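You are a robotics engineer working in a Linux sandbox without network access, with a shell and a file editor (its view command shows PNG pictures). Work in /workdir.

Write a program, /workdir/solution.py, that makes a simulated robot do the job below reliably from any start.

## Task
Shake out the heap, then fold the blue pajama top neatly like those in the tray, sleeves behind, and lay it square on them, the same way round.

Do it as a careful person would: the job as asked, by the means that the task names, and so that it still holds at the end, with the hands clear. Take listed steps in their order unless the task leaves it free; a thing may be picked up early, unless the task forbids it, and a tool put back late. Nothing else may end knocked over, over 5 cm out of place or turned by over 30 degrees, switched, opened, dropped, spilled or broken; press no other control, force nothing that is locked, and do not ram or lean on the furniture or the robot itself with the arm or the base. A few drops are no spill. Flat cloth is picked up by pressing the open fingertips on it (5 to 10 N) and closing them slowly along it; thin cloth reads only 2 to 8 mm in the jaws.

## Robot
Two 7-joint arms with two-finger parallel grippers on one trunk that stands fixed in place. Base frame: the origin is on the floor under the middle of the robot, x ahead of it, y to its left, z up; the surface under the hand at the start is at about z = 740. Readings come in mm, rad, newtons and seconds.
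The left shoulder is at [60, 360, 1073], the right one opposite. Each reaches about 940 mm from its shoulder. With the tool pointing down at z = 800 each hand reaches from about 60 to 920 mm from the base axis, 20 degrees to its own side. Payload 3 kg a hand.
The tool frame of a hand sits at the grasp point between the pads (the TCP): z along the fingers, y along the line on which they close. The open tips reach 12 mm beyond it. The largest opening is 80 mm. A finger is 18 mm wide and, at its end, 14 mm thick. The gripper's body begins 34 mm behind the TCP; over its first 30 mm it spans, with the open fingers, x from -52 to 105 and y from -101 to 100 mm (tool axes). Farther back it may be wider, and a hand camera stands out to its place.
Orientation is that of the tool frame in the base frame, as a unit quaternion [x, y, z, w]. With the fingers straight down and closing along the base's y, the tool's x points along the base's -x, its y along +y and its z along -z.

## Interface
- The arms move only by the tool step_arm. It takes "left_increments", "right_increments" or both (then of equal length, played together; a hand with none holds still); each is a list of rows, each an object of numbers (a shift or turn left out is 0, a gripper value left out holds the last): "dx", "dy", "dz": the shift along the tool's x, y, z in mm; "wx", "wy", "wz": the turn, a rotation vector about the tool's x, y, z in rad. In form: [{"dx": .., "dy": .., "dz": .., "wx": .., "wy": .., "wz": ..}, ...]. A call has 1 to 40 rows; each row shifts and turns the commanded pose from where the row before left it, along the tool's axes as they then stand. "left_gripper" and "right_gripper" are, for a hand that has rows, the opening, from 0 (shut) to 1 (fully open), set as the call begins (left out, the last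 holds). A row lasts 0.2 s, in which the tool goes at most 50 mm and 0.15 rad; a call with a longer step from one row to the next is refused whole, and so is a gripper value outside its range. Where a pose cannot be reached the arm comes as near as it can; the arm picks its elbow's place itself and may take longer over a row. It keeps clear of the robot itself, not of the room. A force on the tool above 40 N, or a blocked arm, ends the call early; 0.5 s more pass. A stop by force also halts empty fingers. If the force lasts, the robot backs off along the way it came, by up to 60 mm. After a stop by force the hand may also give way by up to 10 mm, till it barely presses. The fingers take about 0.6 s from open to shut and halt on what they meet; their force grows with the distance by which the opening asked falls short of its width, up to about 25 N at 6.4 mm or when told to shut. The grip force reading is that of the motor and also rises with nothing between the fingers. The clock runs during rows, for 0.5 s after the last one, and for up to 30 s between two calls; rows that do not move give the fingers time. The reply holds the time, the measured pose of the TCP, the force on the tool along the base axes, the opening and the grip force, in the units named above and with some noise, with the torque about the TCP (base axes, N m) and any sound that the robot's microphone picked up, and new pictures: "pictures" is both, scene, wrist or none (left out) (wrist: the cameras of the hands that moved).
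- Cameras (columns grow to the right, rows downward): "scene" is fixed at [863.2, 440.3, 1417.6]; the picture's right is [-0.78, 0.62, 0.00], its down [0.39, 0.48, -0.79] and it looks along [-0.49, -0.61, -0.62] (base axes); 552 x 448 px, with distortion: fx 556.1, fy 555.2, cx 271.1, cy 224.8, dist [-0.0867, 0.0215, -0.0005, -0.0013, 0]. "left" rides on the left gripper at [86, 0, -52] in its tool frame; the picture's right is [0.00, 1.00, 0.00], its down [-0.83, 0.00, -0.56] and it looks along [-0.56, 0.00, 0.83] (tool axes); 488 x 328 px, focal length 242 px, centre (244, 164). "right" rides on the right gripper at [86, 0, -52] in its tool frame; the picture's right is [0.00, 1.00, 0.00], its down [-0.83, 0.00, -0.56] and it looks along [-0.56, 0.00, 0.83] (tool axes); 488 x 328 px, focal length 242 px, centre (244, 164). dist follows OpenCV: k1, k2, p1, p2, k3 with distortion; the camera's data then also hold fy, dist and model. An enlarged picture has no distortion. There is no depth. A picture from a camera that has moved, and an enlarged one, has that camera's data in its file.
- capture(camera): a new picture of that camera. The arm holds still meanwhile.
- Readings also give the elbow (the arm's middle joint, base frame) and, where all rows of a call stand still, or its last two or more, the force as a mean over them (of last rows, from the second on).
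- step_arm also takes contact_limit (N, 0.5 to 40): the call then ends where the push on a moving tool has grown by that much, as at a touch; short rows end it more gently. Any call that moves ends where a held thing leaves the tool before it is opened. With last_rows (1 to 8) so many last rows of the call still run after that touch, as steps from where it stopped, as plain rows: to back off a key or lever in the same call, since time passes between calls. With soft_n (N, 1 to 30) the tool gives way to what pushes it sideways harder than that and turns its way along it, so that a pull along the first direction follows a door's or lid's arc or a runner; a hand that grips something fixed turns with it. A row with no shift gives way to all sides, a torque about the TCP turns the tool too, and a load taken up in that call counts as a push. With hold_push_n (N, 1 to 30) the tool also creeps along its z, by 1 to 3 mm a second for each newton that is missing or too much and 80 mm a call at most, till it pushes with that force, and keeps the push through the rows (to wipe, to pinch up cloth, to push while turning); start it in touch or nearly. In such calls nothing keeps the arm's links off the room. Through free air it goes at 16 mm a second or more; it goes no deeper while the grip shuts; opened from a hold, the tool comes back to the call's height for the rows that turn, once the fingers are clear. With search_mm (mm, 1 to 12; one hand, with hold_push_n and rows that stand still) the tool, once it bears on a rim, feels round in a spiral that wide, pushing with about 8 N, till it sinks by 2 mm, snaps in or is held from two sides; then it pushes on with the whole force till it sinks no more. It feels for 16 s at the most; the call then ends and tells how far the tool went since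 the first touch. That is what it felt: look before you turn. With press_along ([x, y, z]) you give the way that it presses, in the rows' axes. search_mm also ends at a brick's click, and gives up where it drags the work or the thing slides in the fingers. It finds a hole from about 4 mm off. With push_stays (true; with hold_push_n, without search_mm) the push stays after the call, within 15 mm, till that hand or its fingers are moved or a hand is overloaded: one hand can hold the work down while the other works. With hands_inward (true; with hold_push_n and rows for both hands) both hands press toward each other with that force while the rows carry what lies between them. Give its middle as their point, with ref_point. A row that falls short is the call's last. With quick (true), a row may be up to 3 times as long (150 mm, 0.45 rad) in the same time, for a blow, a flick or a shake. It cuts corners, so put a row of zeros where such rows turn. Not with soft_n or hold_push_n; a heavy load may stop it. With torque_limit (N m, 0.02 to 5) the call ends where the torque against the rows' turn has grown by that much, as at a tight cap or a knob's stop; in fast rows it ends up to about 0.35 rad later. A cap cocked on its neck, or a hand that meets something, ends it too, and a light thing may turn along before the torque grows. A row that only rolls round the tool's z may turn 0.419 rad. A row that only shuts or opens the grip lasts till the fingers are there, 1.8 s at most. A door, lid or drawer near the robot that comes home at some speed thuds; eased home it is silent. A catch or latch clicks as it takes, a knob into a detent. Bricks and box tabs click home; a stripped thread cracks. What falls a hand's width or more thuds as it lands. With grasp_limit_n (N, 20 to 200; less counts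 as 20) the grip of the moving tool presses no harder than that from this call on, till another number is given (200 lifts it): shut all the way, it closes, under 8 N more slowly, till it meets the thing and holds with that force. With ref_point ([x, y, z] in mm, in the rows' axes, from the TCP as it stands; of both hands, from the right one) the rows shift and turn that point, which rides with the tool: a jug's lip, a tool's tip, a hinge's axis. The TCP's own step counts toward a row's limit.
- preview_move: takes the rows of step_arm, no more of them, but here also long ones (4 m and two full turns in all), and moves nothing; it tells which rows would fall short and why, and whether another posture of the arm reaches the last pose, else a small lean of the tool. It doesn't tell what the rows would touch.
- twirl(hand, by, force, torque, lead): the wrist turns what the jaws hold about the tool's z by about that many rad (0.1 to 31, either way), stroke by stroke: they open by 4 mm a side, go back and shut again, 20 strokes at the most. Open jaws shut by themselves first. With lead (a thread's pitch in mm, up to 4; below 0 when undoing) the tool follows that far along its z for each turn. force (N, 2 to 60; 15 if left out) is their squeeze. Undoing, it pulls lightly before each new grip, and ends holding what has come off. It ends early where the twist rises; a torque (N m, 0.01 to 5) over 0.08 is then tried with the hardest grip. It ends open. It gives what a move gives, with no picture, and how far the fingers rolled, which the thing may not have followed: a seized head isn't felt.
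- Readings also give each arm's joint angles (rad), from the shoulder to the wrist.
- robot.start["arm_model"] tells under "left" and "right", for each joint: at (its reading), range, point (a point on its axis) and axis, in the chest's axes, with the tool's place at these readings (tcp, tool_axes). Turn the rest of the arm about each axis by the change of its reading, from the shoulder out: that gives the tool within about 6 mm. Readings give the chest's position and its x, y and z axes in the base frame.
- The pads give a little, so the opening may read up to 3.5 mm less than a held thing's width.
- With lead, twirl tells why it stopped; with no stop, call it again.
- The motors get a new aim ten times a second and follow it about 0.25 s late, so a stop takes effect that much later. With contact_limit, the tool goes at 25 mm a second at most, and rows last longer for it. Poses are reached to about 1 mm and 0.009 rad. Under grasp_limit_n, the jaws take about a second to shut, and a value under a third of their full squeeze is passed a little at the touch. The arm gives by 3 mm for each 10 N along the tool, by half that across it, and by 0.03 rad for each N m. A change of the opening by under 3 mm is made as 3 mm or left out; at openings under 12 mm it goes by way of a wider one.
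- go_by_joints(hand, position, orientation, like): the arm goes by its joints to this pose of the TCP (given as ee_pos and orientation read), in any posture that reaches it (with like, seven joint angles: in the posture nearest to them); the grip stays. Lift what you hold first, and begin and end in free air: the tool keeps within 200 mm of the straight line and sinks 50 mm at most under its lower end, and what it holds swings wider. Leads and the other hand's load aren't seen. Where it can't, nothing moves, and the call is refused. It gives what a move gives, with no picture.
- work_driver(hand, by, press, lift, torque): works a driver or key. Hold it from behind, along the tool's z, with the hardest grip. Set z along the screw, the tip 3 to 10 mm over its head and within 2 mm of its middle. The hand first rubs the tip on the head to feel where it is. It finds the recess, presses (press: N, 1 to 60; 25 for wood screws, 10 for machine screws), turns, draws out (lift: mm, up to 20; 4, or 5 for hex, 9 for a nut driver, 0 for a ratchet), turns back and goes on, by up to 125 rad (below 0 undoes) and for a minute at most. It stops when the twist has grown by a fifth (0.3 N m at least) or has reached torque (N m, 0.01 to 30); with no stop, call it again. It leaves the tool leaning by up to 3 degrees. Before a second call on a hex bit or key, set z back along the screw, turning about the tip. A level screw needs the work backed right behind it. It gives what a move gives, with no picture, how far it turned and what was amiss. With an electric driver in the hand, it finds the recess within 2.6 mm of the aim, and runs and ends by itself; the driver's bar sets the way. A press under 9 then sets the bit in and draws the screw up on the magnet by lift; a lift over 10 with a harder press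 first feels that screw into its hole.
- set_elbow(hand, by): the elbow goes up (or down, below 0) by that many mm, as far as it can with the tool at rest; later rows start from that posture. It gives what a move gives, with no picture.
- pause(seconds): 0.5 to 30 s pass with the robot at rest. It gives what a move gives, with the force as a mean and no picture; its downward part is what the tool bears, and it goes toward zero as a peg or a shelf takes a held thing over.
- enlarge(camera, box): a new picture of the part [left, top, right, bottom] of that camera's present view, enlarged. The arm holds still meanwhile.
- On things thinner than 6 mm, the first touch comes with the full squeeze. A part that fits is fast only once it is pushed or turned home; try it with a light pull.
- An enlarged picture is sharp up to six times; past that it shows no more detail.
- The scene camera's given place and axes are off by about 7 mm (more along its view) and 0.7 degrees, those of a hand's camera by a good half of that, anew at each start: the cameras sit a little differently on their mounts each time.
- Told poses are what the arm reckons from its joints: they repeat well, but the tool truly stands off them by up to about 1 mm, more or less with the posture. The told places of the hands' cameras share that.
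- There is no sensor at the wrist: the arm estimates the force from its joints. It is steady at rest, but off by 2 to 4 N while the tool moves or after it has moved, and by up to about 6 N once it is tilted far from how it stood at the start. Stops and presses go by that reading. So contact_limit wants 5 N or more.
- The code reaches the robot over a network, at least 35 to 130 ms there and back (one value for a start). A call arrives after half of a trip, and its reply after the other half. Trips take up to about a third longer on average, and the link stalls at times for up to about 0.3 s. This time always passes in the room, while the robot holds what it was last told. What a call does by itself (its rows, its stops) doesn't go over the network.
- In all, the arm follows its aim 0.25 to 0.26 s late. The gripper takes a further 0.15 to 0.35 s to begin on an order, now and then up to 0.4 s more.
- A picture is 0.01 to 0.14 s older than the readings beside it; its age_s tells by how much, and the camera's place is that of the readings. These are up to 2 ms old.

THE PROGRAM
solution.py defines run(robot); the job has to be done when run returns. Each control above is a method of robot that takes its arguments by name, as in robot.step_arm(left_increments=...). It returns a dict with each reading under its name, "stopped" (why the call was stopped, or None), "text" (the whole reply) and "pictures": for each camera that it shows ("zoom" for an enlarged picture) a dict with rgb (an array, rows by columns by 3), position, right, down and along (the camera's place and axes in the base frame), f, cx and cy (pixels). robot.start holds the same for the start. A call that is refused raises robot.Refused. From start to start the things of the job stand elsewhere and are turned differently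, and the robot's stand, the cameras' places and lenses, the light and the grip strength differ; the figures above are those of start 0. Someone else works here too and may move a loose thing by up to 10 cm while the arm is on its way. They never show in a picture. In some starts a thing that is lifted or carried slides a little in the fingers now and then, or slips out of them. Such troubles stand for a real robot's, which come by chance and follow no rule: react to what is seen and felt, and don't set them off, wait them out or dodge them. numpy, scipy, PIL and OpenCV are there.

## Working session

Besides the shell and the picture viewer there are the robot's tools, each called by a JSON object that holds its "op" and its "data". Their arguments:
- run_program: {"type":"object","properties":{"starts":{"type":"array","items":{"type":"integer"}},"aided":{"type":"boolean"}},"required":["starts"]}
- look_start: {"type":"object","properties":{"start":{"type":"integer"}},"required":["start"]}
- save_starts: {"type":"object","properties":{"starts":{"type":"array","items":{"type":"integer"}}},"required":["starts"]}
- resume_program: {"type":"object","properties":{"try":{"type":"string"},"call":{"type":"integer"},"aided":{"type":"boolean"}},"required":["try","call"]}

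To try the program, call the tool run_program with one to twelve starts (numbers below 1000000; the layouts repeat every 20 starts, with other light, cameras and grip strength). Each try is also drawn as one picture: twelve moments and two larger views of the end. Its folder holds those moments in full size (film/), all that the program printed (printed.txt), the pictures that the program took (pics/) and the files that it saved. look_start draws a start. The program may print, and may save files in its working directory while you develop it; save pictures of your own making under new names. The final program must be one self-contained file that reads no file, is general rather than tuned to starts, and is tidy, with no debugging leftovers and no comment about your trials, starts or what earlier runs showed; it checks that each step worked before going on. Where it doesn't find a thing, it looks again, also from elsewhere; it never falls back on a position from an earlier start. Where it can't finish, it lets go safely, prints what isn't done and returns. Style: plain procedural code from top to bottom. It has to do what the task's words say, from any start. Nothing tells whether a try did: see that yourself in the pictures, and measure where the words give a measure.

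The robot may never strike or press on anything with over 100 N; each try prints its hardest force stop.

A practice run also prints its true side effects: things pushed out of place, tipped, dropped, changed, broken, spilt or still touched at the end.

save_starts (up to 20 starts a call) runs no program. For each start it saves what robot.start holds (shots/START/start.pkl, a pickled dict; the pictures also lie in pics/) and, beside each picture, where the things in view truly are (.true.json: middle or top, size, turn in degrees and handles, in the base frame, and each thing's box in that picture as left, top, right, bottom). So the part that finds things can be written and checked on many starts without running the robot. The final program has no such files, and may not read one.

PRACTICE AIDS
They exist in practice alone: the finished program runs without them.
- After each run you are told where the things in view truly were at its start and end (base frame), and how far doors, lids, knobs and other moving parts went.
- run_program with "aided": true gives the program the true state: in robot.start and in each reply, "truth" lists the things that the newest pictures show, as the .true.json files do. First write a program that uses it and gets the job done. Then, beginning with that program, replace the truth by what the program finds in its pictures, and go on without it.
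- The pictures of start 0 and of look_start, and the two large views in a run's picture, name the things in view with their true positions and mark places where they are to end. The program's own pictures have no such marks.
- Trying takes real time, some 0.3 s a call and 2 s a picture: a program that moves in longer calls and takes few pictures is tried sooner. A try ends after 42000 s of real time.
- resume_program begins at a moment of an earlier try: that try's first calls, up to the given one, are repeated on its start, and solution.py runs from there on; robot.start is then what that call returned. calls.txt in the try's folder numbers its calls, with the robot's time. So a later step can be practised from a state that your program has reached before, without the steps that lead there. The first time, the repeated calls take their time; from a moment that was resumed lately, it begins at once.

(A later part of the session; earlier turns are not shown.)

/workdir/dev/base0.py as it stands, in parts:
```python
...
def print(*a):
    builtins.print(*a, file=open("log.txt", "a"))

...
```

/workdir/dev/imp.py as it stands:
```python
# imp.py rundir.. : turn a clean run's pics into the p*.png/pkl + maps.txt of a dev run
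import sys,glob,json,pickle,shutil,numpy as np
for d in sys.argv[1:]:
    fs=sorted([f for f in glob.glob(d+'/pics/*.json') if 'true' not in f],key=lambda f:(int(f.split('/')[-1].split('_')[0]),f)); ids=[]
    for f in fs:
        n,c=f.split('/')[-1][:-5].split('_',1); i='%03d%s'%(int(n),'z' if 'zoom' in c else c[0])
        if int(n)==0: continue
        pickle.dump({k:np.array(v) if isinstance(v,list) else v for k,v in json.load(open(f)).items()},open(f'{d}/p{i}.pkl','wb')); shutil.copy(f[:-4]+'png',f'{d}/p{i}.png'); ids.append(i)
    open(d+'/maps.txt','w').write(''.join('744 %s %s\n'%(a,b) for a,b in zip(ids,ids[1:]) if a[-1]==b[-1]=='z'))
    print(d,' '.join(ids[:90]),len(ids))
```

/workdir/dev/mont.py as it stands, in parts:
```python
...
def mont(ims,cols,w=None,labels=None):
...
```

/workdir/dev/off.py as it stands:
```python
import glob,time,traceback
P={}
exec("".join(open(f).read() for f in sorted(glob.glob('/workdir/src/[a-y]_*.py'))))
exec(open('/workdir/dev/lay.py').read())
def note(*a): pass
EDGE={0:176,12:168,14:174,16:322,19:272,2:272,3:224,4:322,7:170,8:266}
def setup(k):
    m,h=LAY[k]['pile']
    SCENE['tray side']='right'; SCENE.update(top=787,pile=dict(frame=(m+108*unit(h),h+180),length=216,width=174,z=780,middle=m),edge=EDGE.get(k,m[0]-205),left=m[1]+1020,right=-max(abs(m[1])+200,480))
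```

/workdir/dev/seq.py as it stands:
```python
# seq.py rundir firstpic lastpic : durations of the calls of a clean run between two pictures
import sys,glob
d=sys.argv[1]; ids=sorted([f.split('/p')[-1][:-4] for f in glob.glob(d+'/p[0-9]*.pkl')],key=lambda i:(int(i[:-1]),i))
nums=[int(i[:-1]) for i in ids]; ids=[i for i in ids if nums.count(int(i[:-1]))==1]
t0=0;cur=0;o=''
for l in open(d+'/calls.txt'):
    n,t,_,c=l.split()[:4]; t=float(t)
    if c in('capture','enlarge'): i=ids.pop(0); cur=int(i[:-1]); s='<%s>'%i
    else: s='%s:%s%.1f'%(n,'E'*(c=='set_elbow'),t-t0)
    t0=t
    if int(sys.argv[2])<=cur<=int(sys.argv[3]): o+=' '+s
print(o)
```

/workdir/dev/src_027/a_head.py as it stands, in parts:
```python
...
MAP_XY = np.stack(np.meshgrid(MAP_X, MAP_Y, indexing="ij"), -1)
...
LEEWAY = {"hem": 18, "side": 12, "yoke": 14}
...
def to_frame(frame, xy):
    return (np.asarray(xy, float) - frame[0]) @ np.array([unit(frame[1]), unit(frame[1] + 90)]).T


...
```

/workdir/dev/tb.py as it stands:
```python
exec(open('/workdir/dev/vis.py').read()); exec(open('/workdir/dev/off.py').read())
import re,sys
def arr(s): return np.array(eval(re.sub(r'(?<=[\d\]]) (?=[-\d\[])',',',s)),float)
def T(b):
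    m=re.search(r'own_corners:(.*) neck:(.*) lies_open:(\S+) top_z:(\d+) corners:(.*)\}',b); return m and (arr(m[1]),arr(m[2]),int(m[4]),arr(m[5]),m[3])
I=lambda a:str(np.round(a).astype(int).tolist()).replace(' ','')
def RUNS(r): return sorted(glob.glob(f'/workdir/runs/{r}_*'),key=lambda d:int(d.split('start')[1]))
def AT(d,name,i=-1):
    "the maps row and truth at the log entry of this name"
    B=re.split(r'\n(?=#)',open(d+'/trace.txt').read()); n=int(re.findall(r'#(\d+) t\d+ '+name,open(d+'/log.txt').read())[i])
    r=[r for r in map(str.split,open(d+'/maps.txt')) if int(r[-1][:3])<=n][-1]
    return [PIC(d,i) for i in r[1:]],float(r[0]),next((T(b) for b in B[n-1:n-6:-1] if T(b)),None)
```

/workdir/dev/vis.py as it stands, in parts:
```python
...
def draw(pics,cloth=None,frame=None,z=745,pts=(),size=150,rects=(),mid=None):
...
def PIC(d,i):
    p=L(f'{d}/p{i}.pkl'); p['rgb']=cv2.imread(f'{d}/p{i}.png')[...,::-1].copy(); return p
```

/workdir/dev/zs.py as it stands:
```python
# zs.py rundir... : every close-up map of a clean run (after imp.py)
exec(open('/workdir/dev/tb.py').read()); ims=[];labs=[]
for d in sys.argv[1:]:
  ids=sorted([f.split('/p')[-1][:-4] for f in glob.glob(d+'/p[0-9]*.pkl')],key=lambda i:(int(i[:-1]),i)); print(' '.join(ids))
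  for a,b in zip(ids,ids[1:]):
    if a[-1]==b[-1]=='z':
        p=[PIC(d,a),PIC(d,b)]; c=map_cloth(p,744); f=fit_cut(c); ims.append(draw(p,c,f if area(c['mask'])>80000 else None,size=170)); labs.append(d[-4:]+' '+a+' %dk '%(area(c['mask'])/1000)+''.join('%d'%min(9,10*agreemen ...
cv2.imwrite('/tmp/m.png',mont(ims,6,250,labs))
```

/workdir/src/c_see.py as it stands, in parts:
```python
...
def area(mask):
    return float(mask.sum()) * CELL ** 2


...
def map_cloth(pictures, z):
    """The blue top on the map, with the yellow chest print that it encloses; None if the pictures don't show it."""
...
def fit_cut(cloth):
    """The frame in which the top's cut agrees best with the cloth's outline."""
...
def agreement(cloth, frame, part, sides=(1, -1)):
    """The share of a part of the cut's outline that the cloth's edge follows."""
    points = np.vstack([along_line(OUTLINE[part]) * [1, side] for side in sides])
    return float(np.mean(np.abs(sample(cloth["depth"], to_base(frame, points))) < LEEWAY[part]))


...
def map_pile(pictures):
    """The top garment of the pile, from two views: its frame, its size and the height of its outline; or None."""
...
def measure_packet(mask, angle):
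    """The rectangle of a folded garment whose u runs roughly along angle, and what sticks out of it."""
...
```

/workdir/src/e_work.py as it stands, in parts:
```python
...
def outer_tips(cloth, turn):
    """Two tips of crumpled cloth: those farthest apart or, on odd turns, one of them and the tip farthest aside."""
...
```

View /tmp/m.png

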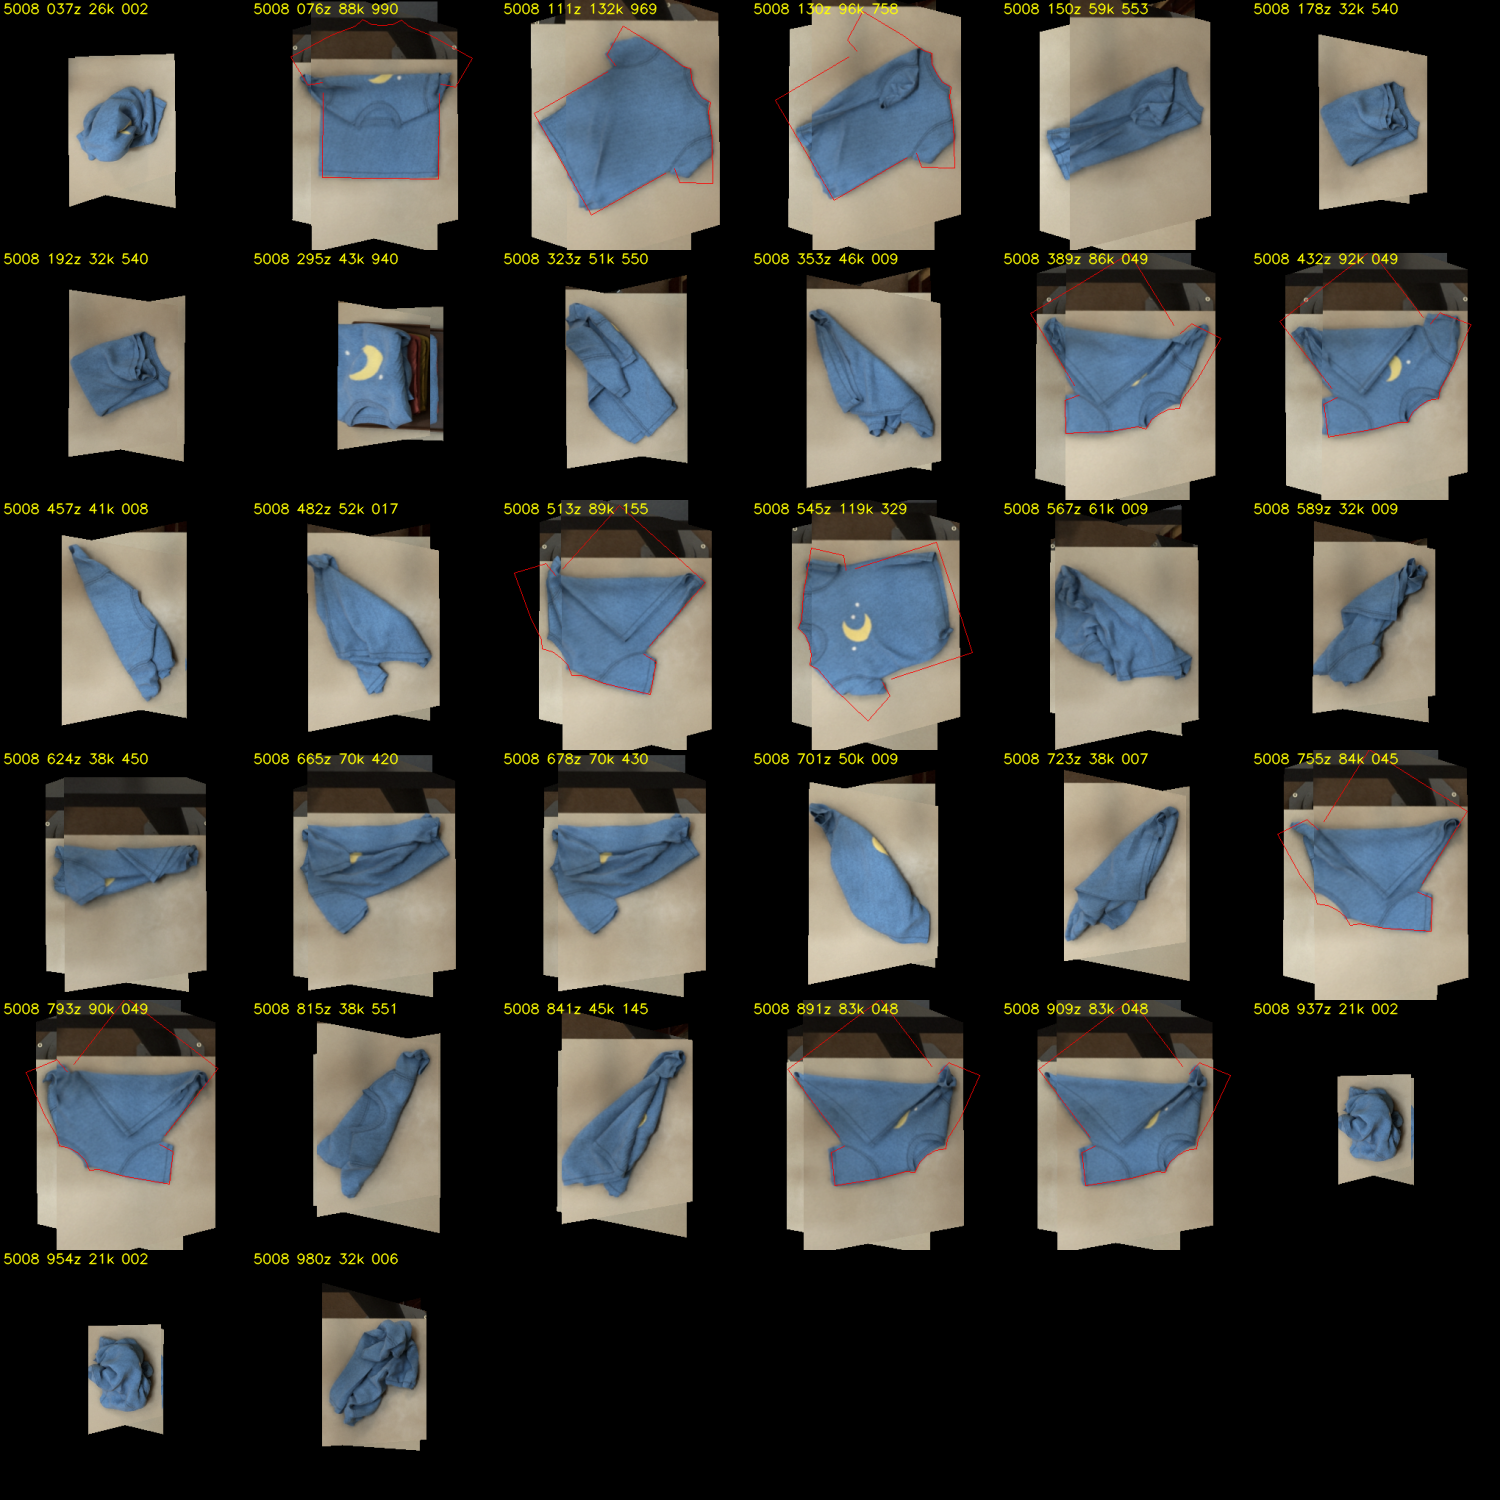

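View /workdir/runs/028_start5008/film.png

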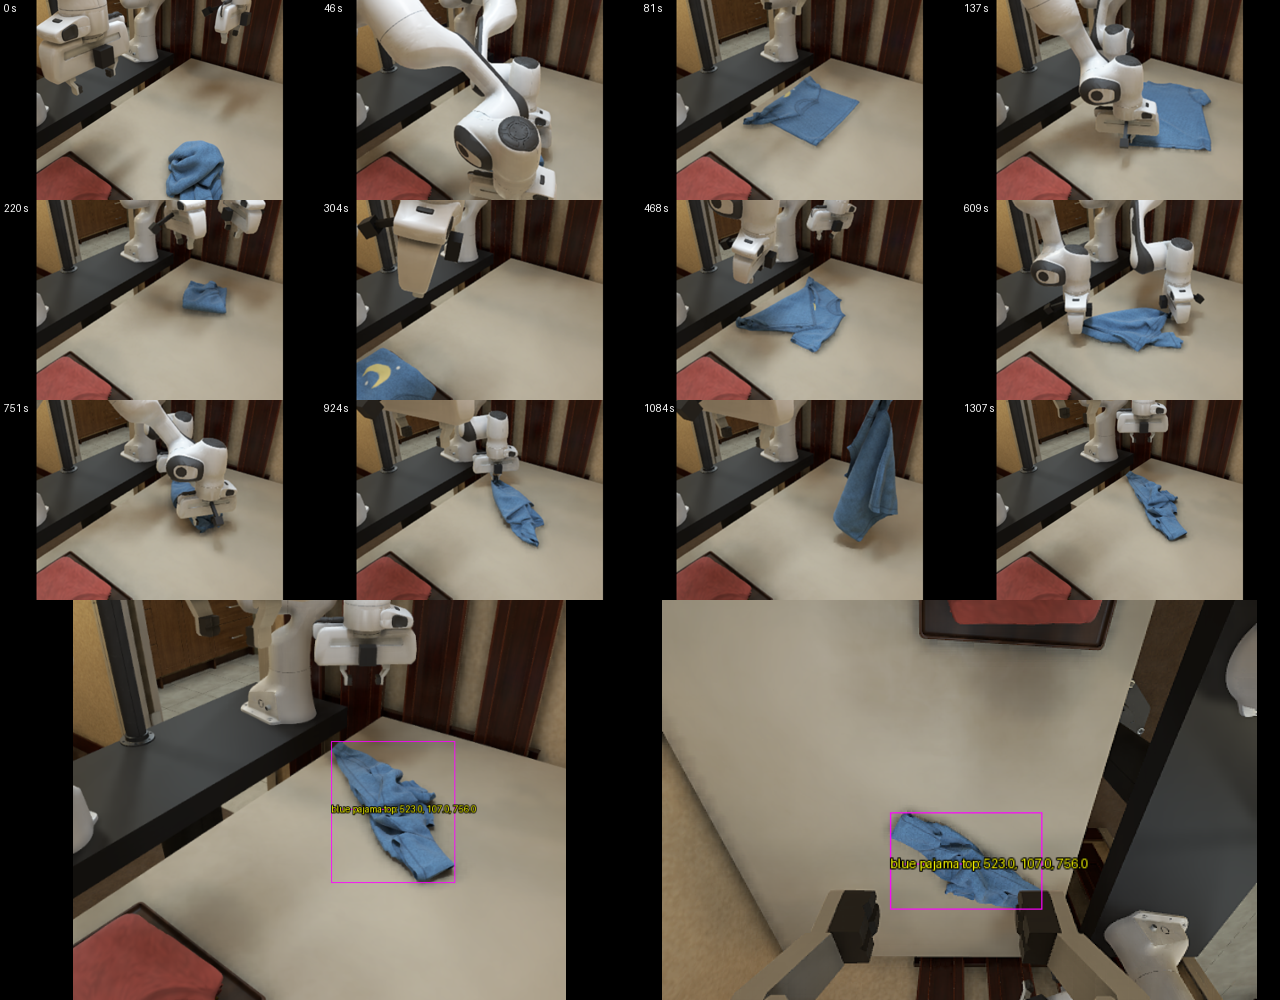

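```bash
cd /workdir && cat > /tmp/a.py <<'E'
exec(open('/workdir/dev/tb.py').read()); setup(8)
d='/workdir/runs/028_start5008'; ims=[];labs=[]
for a in ('111z','150z','178z'):
    p=PIC(d,a); im=p['rgb'][...,::-1]; ims.append(im); labs.append(a)
for a in ('155l','156r'): ims.append(PIC(d,a)['rgb'][...,::-1]); labs.append(a)
c=map_cloth([PIC(d,'150z'),PIC(d,'151z')],744); print({k:np.round(v) for k,v in measure_packet(c['mask'],-60).items() if k!='frame'})
for n in (389,513,755,665,545):
    p=[PIC(d,'%dz'%n),PIC(d,'%dz'%(n+1))]; c=map_cloth(p,744); ims.append(draw(p,c,pts=outer_tips(c,1),size=150)); labs.append(str(n)); print(n,fit_cut(c))
cv2.imwrite('/tmp/m.png',mont(ims,5,300,labs))
E
python3 /tmp/a.py; python3 dev/seq.py runs/028_start5008 151 176;  python3 dev/seq.py runs/028_start5008 842 999; cat dev/res.py dev/v13.py dev/v12.py dev/P.py dev/endshots.py | cut -c1-260
```

```text
{'middle': array([570.,  88.]), 'length': np.float64(422.0), 'width': np.float64(143.0), 'excess': np.float64(10.0), 'fill': np.float64(1.0)}
389 (array([569.46623645,  93.93678367]), np.float64(-148.61854893429398))
513 (array([ 560.0612115, -181.8381306]), np.float64(138.28182496061788))
755 (array([ 571.17343382, -110.59879008]), np.float64(147.81982946927985))
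665 (array([ 405.99512301, -238.08901087]), np.float64(107.62195345093096))
545 (array([ 565.68154599, -192.37236973]), np.float64(108.12607776915581))
 <151z> 127:2.8 128:2.1 <155l> <156r> 131:1.6 132:1.3 133:1.2 134:1.2 135:1.8 136:1.6 137:E1.5 138:2.3 139:1.6 140:1.7 141:1.6 142:1.0 143:1.8 144:1.7 145:1.6 146:2.4 147:0.9 <176l>
 <842z> 783:2.2 784:E0.9 785:2.4 786:E0.9 <847l> <848r> 789:1.6 790:1.2 791:1.2 792:1.2 793:1.2 794:1.3 795:5.6 796:1.8 797:E0.9 798:1.7 799:E0.9 800:1.6 801:E0.9 802:1.6 803:E0.9 804:1.6 805:E1.0 806:1.6 807:E0.9 808:2.3 809:0.8 810:E0.9 811:2.0 812:1.7 813:1.6 814:1.7 815:1.6 816:0.8 817:1.2 818:1.6 819:E0.9 820:1.3 821:1.4 822:1.7 823:0.8 824:1.0 825:2.0 826:E0.9 827:1.3 <889l> <890r> <891z> <892z> 832:1.6 833:E1.0 834:1.6 835:E0.9 836:1.4 837:E1.0 <899r> 839:1.4 840:E0.9 <902r> 842:1.7 843:E0.9 844:1.7 845:1.2 <907l> <908r> <909z> <910z> 850:1.6 851:E1.0 852:2.4 <914r> 854:1.4 855:1.3 856:1.2 857:1.2 858:1.2 859:1.3 860:1.2 861:5.6 862:1.0 863:E0.9 864:3.4 865:1.3 866:1.4 867:0.9 868:1.3 869:1.2 870:1.6 871:E0.9 872:1.2 <935l> <936r> <937z> <938z> 877:1.7 878:1.6 879:E1.0 880:1.2 881:E0.9 <944r> 883:1.4 884:E0.9 <947r> 886:1.7 887:E1.0 888:1.6 889:1.2 <952l> <953r> <954z> <955z> 894:1.7 895:E0.9 896:1.7 897:1.6 898:E1.2 <961l> 900:1.5 901:1.2 902:1.2 903:1.2 904:1.3 905:3.3 906:1.0 907:3.2 908:2.0 909:3.7 910:1.4 911:1.6 912:2.3 913:E0.9 914:2.2 915:E0.9 <978l> <979r> <980z> <981z> 920:1.9 921:E1.0 922:1.6 923:E0.9 924:2.4 925:1.4 <989l> 927:1.6 928:1.2 929:1.2 930:1.2 931:1.3 932:5.6 933:1.0 934:3.5 935:2.0 936:4.4 937:1.2 938:1.6 939:1.1 940:1.3 941:1.6 942:1.6 943:1.1

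# res.py rundir variantfile [key=val ...] : dev build for a resume, with the scene that run measured
exec(open('/workdir/dev/tb.py').read()); import os
log=open('/workdir/runs/'+sys.argv[1]+'/log.txt').read()
s=re.search(r'scene \{pile:\{frame:\[(\[.*?\]) (\S+)\] middle:(\[.*?\]) length:(\d+) width:(\d+).* z:(\d+).*edge:(\d+) right:(\S+) left:(\d+)',log)
A=lambda x:'np.array(%s)'%arr(x).tolist()
sc='{"pile": dict(frame=(%s, %s), middle=%s, length=%s, width=%s, z=%s), "top": 784, "tray side": "right", "edge": %s, "right": %s, "left": %s}'%(A(s[1]),s[2],A(s[3]),*s.groups()[3:])
v=open('/workdir/'+sys.argv[2]).read().replace('__SCENE__',sc)+'\n_v = variant\ndef variant(k): return dict(_v(k), %s)\n'%', '.join(sys.argv[3:])
open('/tmp/v.py','w').write(v); os.system('python3 /workdir/dev/build.py /tmp/v.py'); print(sc)

def variant(k): return dict(u=50, by=20, push=6, grip=78, op=20, st=20, up=3, extra=1)
def side_shot(robot):
    p = robot.capture(camera="scene")["pictures"]["scene"]; pile = SCENE["pile"]
    box = at_height(to_base((pile["middle"], pile["frame"][1]), [[u, v] for u in (-120, 120) for v in (-95, 95)]), 790)
    note("side", close_up(robot, "scene", p, box)["id"])
def dev_run(robot):
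    SCENE.update(__SCENE__)
    pile, hand = SCENE["pile"], "right"; way = pile["frame"][1]
    poses = {h: pose_of(h) for h in HANDS}; a = shifted(poses, [*P["st"] * unit(way), P["up"]])
    d = 35 * normed((poses["left"] - poses["right"])[:2])
    let_go(robot, [a, {h: a[h] + [*d * SIDE[h], 100, 0, 0, 0] for h in HANDS}], P["op"])
    cloth, packet, overhang = look_at_stack(robot); side_shot(robot)
    if not P["extra"]: return
    spot = to_base(packet["frame"], [packet["length"] - P["u"], 0])
    lean = np.interp(np.linalg.norm(spot - SHOULDER[hand][:2]), [250, 360], [26, 0])
    start = {hand: np.r_[spot, SCENE["top"] + 36, wrap(way, 180), lean * unit(way)]}
    move(robot, raised(start, 70), raised(start, 20), start, grip=P["grip"])
    reading = press(robot, [hand], P["push"])
    end = {hand: pose_of(hand) + [*P["by"] * unit(way), 0, 0, 0, 0]}
    play(robot, rows_through([end], 6), hold_push_n=reading)
    move(robot, raised(end, 70))
    cloth, packet, overhang = look_at_stack(robot); side_shot(robot)
    smooth(robot, packet)
    cloth, packet, overhang = look_at_stack(robot); side_shot(robot)
import inspect
_carry = carry
def carry(robot, waypoints, step):
    "fault = (caller, nth call by it, share of the waypoints, hands that lose the cloth)"
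    f = P.get("fault"); who = inspect.stack()[1].function
    if f and who == f[0]:
        P["n"] = P.get("n", 0) + 1
        if P["n"] == f[1]:
            i = max(1, int(len(waypoints) * f[2])); move(robot, *waypoints[:i], step=step, grip=0)
            note("FAULT", f); hold_still(robot, f[3], 1, grip=20); hold_still(robot, f[3], 1, grip=0)
            raise RuntimeError("injected slip")
    _carry(robot, waypoints, step)

def variant(k):
    L, R = ("left",), ("right",)
    f = {6: ("lay_on_pile", 2, 1, R), 2: ("turn_over", 3, 0.2, R), 3: ("lay_on_pile", 1, 0.5, HANDS), 14: ("turn_over", 2, 0.2, R)}.get(k)
    return dict(fault=f, tag=str(f and f[0][:5] + str(f[1])))
BASE = dict(half=-1, taper=18, tv=24, pull=6, sin=14, op=32, stilt=0, hin=9, hv=20, hop=44, htilt=0, len=6, cst=0, hst=30, sink=4, tin=5, top=48, ptilt=0, end=20, stroke=20, sg=1.6, sr=0.4, redo=[], rounds=9, tries=3)
_las = look_at_stack
def look_at_stack(robot):
    r = _las(robot)
    pile = SCENE["pile"]; box = at_height(to_base((pile["middle"], pile["frame"][1]), [[u, v] for u in (-150, 150) for v in (-125, 125)]), 800)
    note("shots a", close_up(robot, "right", picture_over(robot, pile["middle"] + [10, 0], 1080), box)["id"])
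    return r
```

View /tmp/m.png

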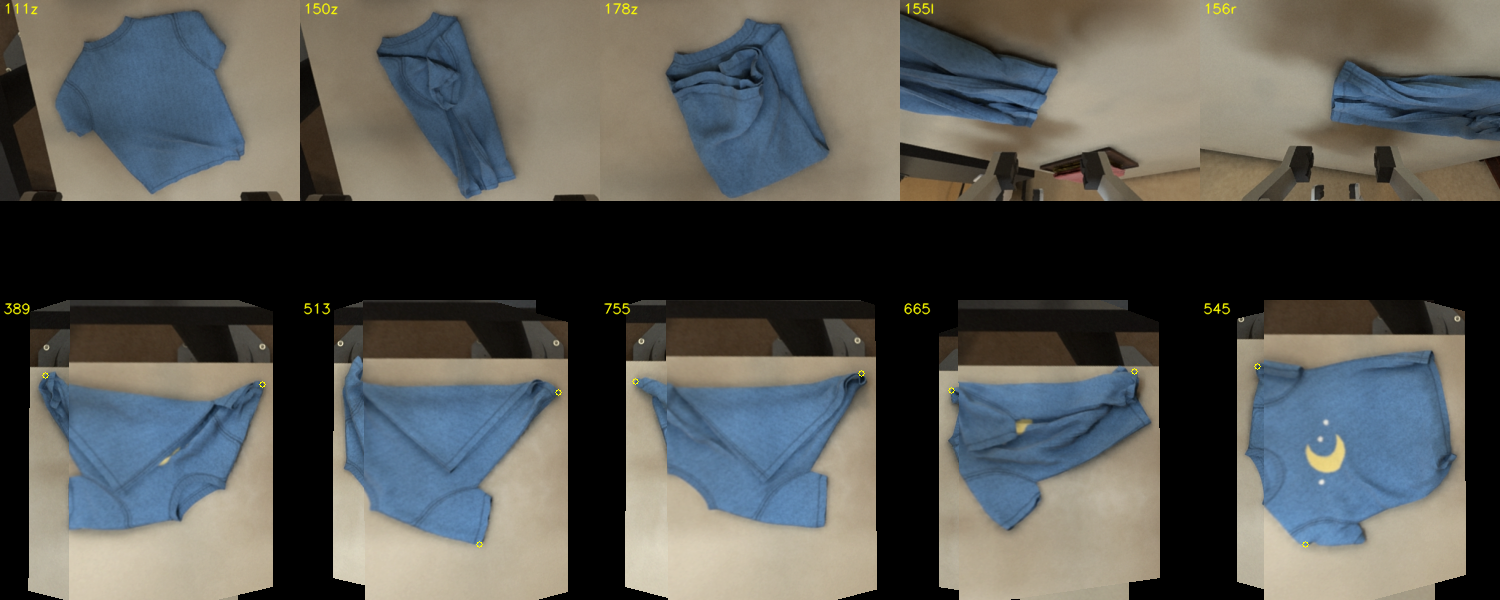

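```bash
cd /workdir && cat > dev/fl.py <<'E'
exec(open('/workdir/dev/tb.py').read())
from multiprocessing import Pool
def one(d):
    k=int(d.split('start')[1]); ids=sorted([f.split('/p')[-1][:-4] for f in glob.glob(d+'/p[0-9]*.pkl')],key=lambda i:(int(i[:-1]),i)); s=''.join(i[-1] for i in ids); R=[]
    for m in re.finditer(r'(zz)lrlrzzlrlr(zz)lrlr(zz)(rr)lrzzlr((?:rr)+)',s):
        G=lambda g:[PIC(d,i) for i in ids[m.start(g):m.end(g)]]
        c=map_cloth(G(1),744); f=fit_cut(c); st=measure_packet(map_cloth(G(2),744)['mask'],f[1]); pk=measure_packet(map_cloth(G(3),748)['mask'],f[1]); pile=map_pile(G(4))
        e=[measure_packet(map_cloth(p,pile['z']+15)['mask'],pile['frame'][1]) for p in (G(5)[:2],G(5)[-2:])]
        u,v=to_frame(f,MAP_XY[c['mask']]).T; w=[np.ptp(v[np.abs(u-a)<3]) for a in (240,310,380)]
        R.append((area(c['mask']),'%d %dk %s w%s len%d strip %.0fx%.0f packet %.0fx%.0f laid %.0f end %.0fx%.0f/%.0f'%(k,area(c['mask'])/1000,[round(agreement(c,f,x),2) for x in LEEWAY],I(w),np.ptp(u[np.abs(v)<10]),st['length'],st['width'],pk['length'],pk['width'],e[0]['length'],e[1]['length'],e[1]['width'],e[1]['excess'])))
    return R
for r in sorted(sum(Pool(4).map(one,sum(map(RUNS,sys.argv[1:]),[])),[])): print(r[1])
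E
python3 dev/fl.py 026 027 028; python3 dev/zs.py runs/028_start5007 | head -0
```

```text
5008 132k [0.98, 0.66, 1.0] w[306,299,289] len414 strip 422x143 packet 215x161 laid 233 end 253x196/5
5001 132k [1.0, 0.66, 1.0] w[307,302,295] len414 strip 433x157 packet 210x160 laid 216 end 223x171/10
5011 132k [1.0, 0.79, 1.0] w[309,304,299] len420 strip 435x148 packet 208x161 laid 218 end 225x173/8
5007 132k [1.0, 0.99, 1.0] w[315,314,310] len412 strip 425x169 packet 206x176 laid 223 end 227x188/9
4006 133k [0.98, 0.79, 1.0] w[313,303,296] len410 strip 443x161 packet 222x175 laid 213 end 222x174/7
3008 133k [1.0, 1.0, 1.0] w[309,312,312] len420 strip 435x150 packet 209x161 laid 228 end 234x194/9
4014 134k [1.0, 0.99, 1.0] w[315,311,310] len415 strip 432x166 packet 206x172 laid 219 end 227x177/5
3011 134k [1.0, 0.97, 1.0] w[309,306,306] len414 strip 442x150 packet 220x162 laid 237 end 240x172/12
5019 134k [1.0, 1.0, 1.0] w[310,308,308] len411 strip 431x162 packet 213x167 laid 229 end 237x171/7
4002 135k [1.0, 0.92, 1.0] w[311,307,302] len421 strip 436x154 packet 210x169 laid 211 end 222x172/9
4008 135k [0.96, 0.88, 1.0] w[312,308,300] len428 strip 440x154 packet 221x164 laid 220 end 231x180/9
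4009 135k [1.0, 0.89, 1.0] w[306,311,311] len416 strip 436x160 packet 211x164 laid 226 end 234x182/5
5036 135k [1.0, 1.0, 1.0] w[319,315,309] len415 strip 426x164 packet 209x171 laid 231 end 236x176/11
3017 136k [1.0, 0.97, 1.0] w[316,309,302] len422 strip 435x172 packet 210x173 laid 228 end 235x176/6
4010 136k [1.0, 0.97, 1.0] w[313,306,302] len419 strip 435x160 packet 209x164 laid 219 end 227x169/6
5017 136k [1.0, 1.0, 1.0] w[319,315,311] len415 strip 430x168 packet 209x177 laid 226 end 232x183/7
3015 136k [1.0, 1.0, 1.0] w[307,314,312] len420 strip 431x171 packet 216x180 laid 227 end 234x184/4
5000 136k [1.0, 1.0, 1.0] w[311,306,310] len420 strip 436x168 packet 208x181 laid 220 end 234x179/5
5015 137k [1.0, 1.0, 1.0] w[314,312,308] len423 strip 433x166 packet 213x180 laid 222 end 230x189/9
4003 137k [1.0, 1.0, 1.0] w[318,312,310] len420 strip 432x169 packet 214x173 laid 229 end 240x178/14
3012 137k [1.0, 1.0, 1.0] w[319,311,307] len422 strip 439x165 packet 212x173 laid 224 end 230x188/10
5027 137k [1.0, 0.89, 1.0] w[316,310,298] len423 strip 443x158 packet 220x174 laid 222 end 233x173/9
4004 138k [1.0, 1.0, 1.0] w[315,311,310] len421 strip 433x167 packet 207x178 laid 223 end 233x190/2
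3007 138k [1.0, 0.99, 1.0] w[319,312,309] len424 strip 440x170 packet 205x182 laid 234 end 239x183/8
4013 138k [1.0, 1.0, 1.0] w[317,312,311] len428 strip 440x159 packet 212x172 laid 226 end 233x171/6
3000 138k [1.0, 1.0, 1.0] w[318,311,302] len421 strip 436x170 packet 209x177 laid 226 end 237x184/6
3008 138k [1.0, 1.0, 1.0] w[314,309,306] len424 strip 433x158 packet 207x173 laid 232 end 241x192/15
3001 138k [1.0, 1.0, 1.0] w[320,318,318] len417 strip 436x168 packet 210x169 laid 224 end 222x175/9
4016 139k [1.0, 0.96, 0.82] w[313,310,303] len428 strip 441x154 packet 228x164 laid 226 end 226x178/13
5012 139k [1.0, 0.97, 1.0] w[319,314,314] len421 strip 441x170 packet 220x175 laid 230 end 235x183/8
3004 139k [1.0, 1.0, 0.82] w[309,303,312] len433 strip 446x160 packet 227x168 laid 236 end 251x178/11
4005 140k [1.0, 0.97, 1.0] w[319,312,306] len427 strip 444x166 packet 210x178 laid 218 end 232x186/11
5033 140k [1.0, 1.0, 1.0] w[315,314,314] len426 strip 439x166 packet 214x172 laid 219 end 228x181/5
3016 140k [1.0, 0.97, 1.0] w[321,315,309] len425 strip 442x179 packet 230x185 laid 220 end 223x187/7
3019 140k [1.0, 1.0, 1.0] w[316,320,317] len425 strip 435x156 packet 215x157 laid 233 end 239x167/6
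3009 141k [1.0, 1.0, 1.0] w[325,321,318] len422 strip 439x169 packet 213x179 laid 225 end 241x182/10
4018 143k [1.0, 1.0, 1.0] w[321,323,319] len425 strip 439x174 packet 213x179 laid 223 end 225x184/7Exception ignored on flushing sys.stdout:
BrokenPipeError: [Errno 32] Broken pipe
```

```bash
cd /workdir && awk '{c=($4=="set_elbow")?"E":($4=="step_arm")?".":($4=="enlarge")?"z":"c"; if(c=="z"&&p=="z") printf " %d\n",$1; else printf "%s",c; p=c}' runs/028_start5008/calls.txt; echo; cat dev/reh.py dev/sim.py | cut -c1-240
```

```text
...c.c.c..............c...cc.ccz 33
.cc.......................ccz 63
...cc........E...........ccz 92
..cc........ccz 108
.E.Ecc........ccz 126
..cc......E..........ccz 151
...c.c...ccz 164
..cc...................E.Ec.Ec.......E.Ec.Ec.......E.Ec.Ec..E.E.E.E.cc.cc.cc.cc.cc.cc.Ecc.Eccz 259
.E.E.c.......E......E.ccz 285
.E.E.c.........E......E.ccz 313
.cc........................E.Eccz 347
.E.E..cc.............................ccz 388
..c........E.......ccz 411
..E.c.......E.......ccz 435
.cc.......................ccz 465
..cc......................ccz 495
..c...............ccz 517
...c.............ccz 538
..cc.........................ccz 571
....cc..............................ccz 611
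...c.c...ccz 624
..c...............ccz 646
...c.............ccz 667
..cc.......................ccz 698
....cc...........................ccz 735
...c..............ccz 757
....c.............E.Eccz 782
.E.Ecc........E.E.E.E.E.E..E........E......E.ccz 831
.E.E.Ec.Ec.E..ccz 849
.E.c.........E.......E.ccz 876
..E.Ec.Ec.E..ccz 893
.E..Ec.............E.Eccz 919
.E.E..c.................
import sys,json
exec(open('/workdir/dev/off.py').read()); exec(open('/workdir/dev/sim.py').read()); exec(open('/workdir/dev/world.py').read())
exec(open('/workdir/dev/P.py').read()); P.update(BASE)
def heap_of(k):
    for f in glob.glob(f'/workdir/shots/{k}/pics/*.true.json'):
        for b in json.load(open(f))['things']:
            if b['name'].startswith('blue'): c=np.array(b['own_corners'])[2:,:2]; return c.mean(0),heading(c[0]-c[1])
S={}
def note(*a):
    if a[0]=='MISHAP': S['o']+=' MISHAP '+a[1]
    if a[0]=='plan': S['w']=' %.1f@%d,%d'%(a[1],*a[2]) if a[1]>1.5 else ''
    if len(sys.argv)>2: print(*[np.round(x,1).tolist() if isinstance(x,np.ndarray) else x for x in a][:4] if a[0]=='plan' else '',end='\n' if a[0]=='plan' else '')
def TAG(t):
    m=r.reset()
    if S.get('t') and (bad(m) or S.get('w') or '/' in S['t'] and S['t'][-2:]!='/0'): S['o']+=' |%s%s %s'%(S['t'],S.get('w',''),bad(m))
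    S.update(t=t,w='')
for k in map(int,sys.argv[1].split(',')):
    SCENE.clear(); W.clear(); r=Sim(k); S.update(o='',t='')
    try: rehearse(r,k,*LAY[k]['pile'],*heap_of(k))
    except (RuntimeError,TypeError) as e: TAG(''); S['o']+=' FAIL '+str(e)
    print(k,W.get('laid',[0,0])[0],W.get('laid',[0,0])[1],S['o'],flush=True)
# offline minimum-norm arm simulator
import sys; sys.path.insert(0,'/workdir/dev')
import kin,pickle
def _rot(a,t):
    K=np.array([[0,-a[2],a[1]],[a[2],0,-a[0]],[-a[1],a[0],0]]); return np.eye(3)+np.sin(t)*K+(1-np.cos(t))*K@K
_M={h:(np.array(kin.AM[h]['point']+[kin.AM[h]['tcp']],float),np.array(kin.AM[h]['axis']+kin.AM[h]['tool_axes'],float),np.array(kin.AM[h]['at']),np.array(kin.AM[h]['range'])) for h in HANDS}
def FK(h,q):
    Pp,A,at,_=_M[h]; Pp=Pp.copy(); A=A.copy()
    for i in range(7):
        R=_rot(A[i],q[i]-at[i]); Pp[i+1:]=Pp[i]+(Pp[i+1:]-Pp[i])@R.T; A[i+1:]=A[i+1:]@R.T
    return Pp+[0,0,1073],A
def ik(h,q,pos,axes,n=6):
    q=q.copy()
    for _ in range(n):
        Pp,A=FK(h,q); e=np.r_[(pos-Pp[7])/1000,0.5*np.cross(A[7:],axes.T).sum(0)]
        if np.abs(e).max()<3e-4: break
        J=np.vstack([np.cross(A[:7],Pp[7]-Pp[:7]).T/1000,A[:7].T]); d=J.T@np.linalg.solve(J@J.T+1e-4*np.eye(6),e)
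        q+=d*min(1,.15/np.abs(d).max())
    return q,np.linalg.norm(FK(h,q)[0][7]-pos)
def true_balls(h,q):
    Pp,A=FK(h,q); f=-A[4]*SIDE[h]
    return np.vstack([Pp[7]+HAND_BALLS[:,:3]@A[7:],Pp[4]+FOREARM_BALLS[:,:2]@np.array([-f,A[5]])])
def margins(Q):
    L,R=(true_balls(h,Q[h]) for h in HANDS); room=RADII+np.r_[36,36,32,15,15,36,41,30,48,0,58,0,30,30,0]
    C=spatial.distance.cdist(L,R)-room-room[:,None]
    jl=np.array([np.minimum(Q[h]-_M[h][3][:,0],_M[h][3][:,1]-Q[h]) for h in HANDS])
    return dict(clear=C.min(),joint=100*jl.min(),q4=100*min(Q[h][3] for h in HANDS),wall=min(SCENE.get('left',500)-(L[:,1]+RADII).max(),(R[:,1]-RADII).min()-SCENE.get('right',-560)),
        elb=min(SIDE[h]*(SCENE.get(h,600*SIDE[h])-FK(h,Q[h])[0][3,1]) for h in HANDS),low=min((L[:,2]-RADII).min(),(R[:,2]-RADII).min())-740,sw=-max(abs(kin.swivel(h,Q[h])) for h in HANDS))
def elbow_up(h,q):
    Pp,A=FK(h,q)
    for _ in range(60):
        s=kin.swivel(h,q)
        if abs(s)<2: break
        q=ik(h,q-np.sign(s)*.04*kin.null(h,q),Pp[7],A[7:].T)[0]
    return q
class Sim:
    Refused=KeyError
    def __init__(s,k=0):
        st=pickle.load(open(f'/workdir/shots/{k}/start.pkl','rb')); s.Q={h:np.array(st[h+'_joint angles']) for h in HANDS}; s.reset(); s.gap={h:80 for h in HANDS}; s.start=s.out(); NOW.update(s.start); s.rows=0
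    def reset(s): m=getattr(s,'m',None); s.m={}; return m
    def out(s):
        o={'stopped':None,'text':'','pictures':{h:None for h in HANDS}}
        for h in HANDS:
            Pp,A=FK(h,s.Q[h]); o.update({h+'_ee_pos':Pp[7],h+'_orientation':Rotation.from_matrix(A[7:].T).as_quat(),h+'_joint angles':s.Q[h],h+'_contact_force':[0,0,12],h+'_elbow':Pp[3],h+'_finger_gap':s.gap[h]})
        return o
    def log(s,**m):
        for k,v in {**margins(s.Q),**m}.items(): s.m[k]=min(s.m.get(k,1e9),v)
    def step_arm(s,**kw):
        cur={h:(lambda r:[r[0][7],r[1][7:].T])(FK(h,s.Q[h])) for h in HANDS if h+'_increments' in kw}
        n=len(kw[list(cur)[0]+'_increments']); assert 0<n<=40; s.rows+=n
        for h in cur:
            if h+'_gripper' in kw: s.gap[h]=max(3,80*kw[h+'_gripper'])
        for i in range(n):
            err=0
            for h,c in cur.items():
                v=np.array(list(kw[h+'_increments'][i].values())); assert kw.get('quick') or (np.linalg.norm(v[:3])<=50 and np.linalg.norm(v[3:])<=.15),v
                c[0]=c[0]+c[1]@v[:3]; c[1]=c[1]@Rotation.from_rotvec(v[3:]).as_matrix()
                s.Q[h],e=ik(h,s.Q[h],*c); err=max(err,e)
            tray=99
            for h,c in cur.items():
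                f=c[0]+np.array([[x,sg*(s.gap[h]/2+14),14] for x in(-9,9) for sg in(1,-1)])@c[1].T; f=f[f[:,2]<758]
                if len(f) and 'pile' in W: tray=min(tray,outside(dict(W['pile'],middle=W['pile']['middle']-[0,5],length=280,width=240),f[:,:2]).min())
            s.log(err=-err,tray=tray)
            if len(sys.argv)>2 and bad(margins(s.Q)): NOW.update(s.out()); print('   ',S['t'],i,n,bad(margins(s.Q)),*[np.round(pose_of(h)).astype(int).tolist()+np.round(s.Q[h],1).tolist()+[round(kin.swivel(h,s.Q[h]))] for h in HANDS])
            if kw.get('contact_limit') and len(cur)==2 and np.linalg.norm(cur['left'][0]-cur['right'][0])>440: break
        return s.out()
    def set_elbow(s,hand,by):
        s.Q[hand]=elbow_up(hand,s.Q[hand]); s.log(); s.m['el']=s.m.get('el',0)+1; return s.out()
    def capture(s,camera): return s.out()
    def go_by_joints(s,hand,**kw): return s.set_elbow(hand,0)
def ms(m): return ' '.join('%s%d'%(k[:2],v) for k,v in m.items())
def bad(m):
    lim=dict(elb=int(__import__("os").environ.get("ELB",115)),tray=15,clear=10,joint=12,q4=85,wall=10,low=14,sw=-30,err=-2)
    return ' '.join('%s%d'%(k,v) for k,v in m.items() if v<lim.get(k,-1e9))
```

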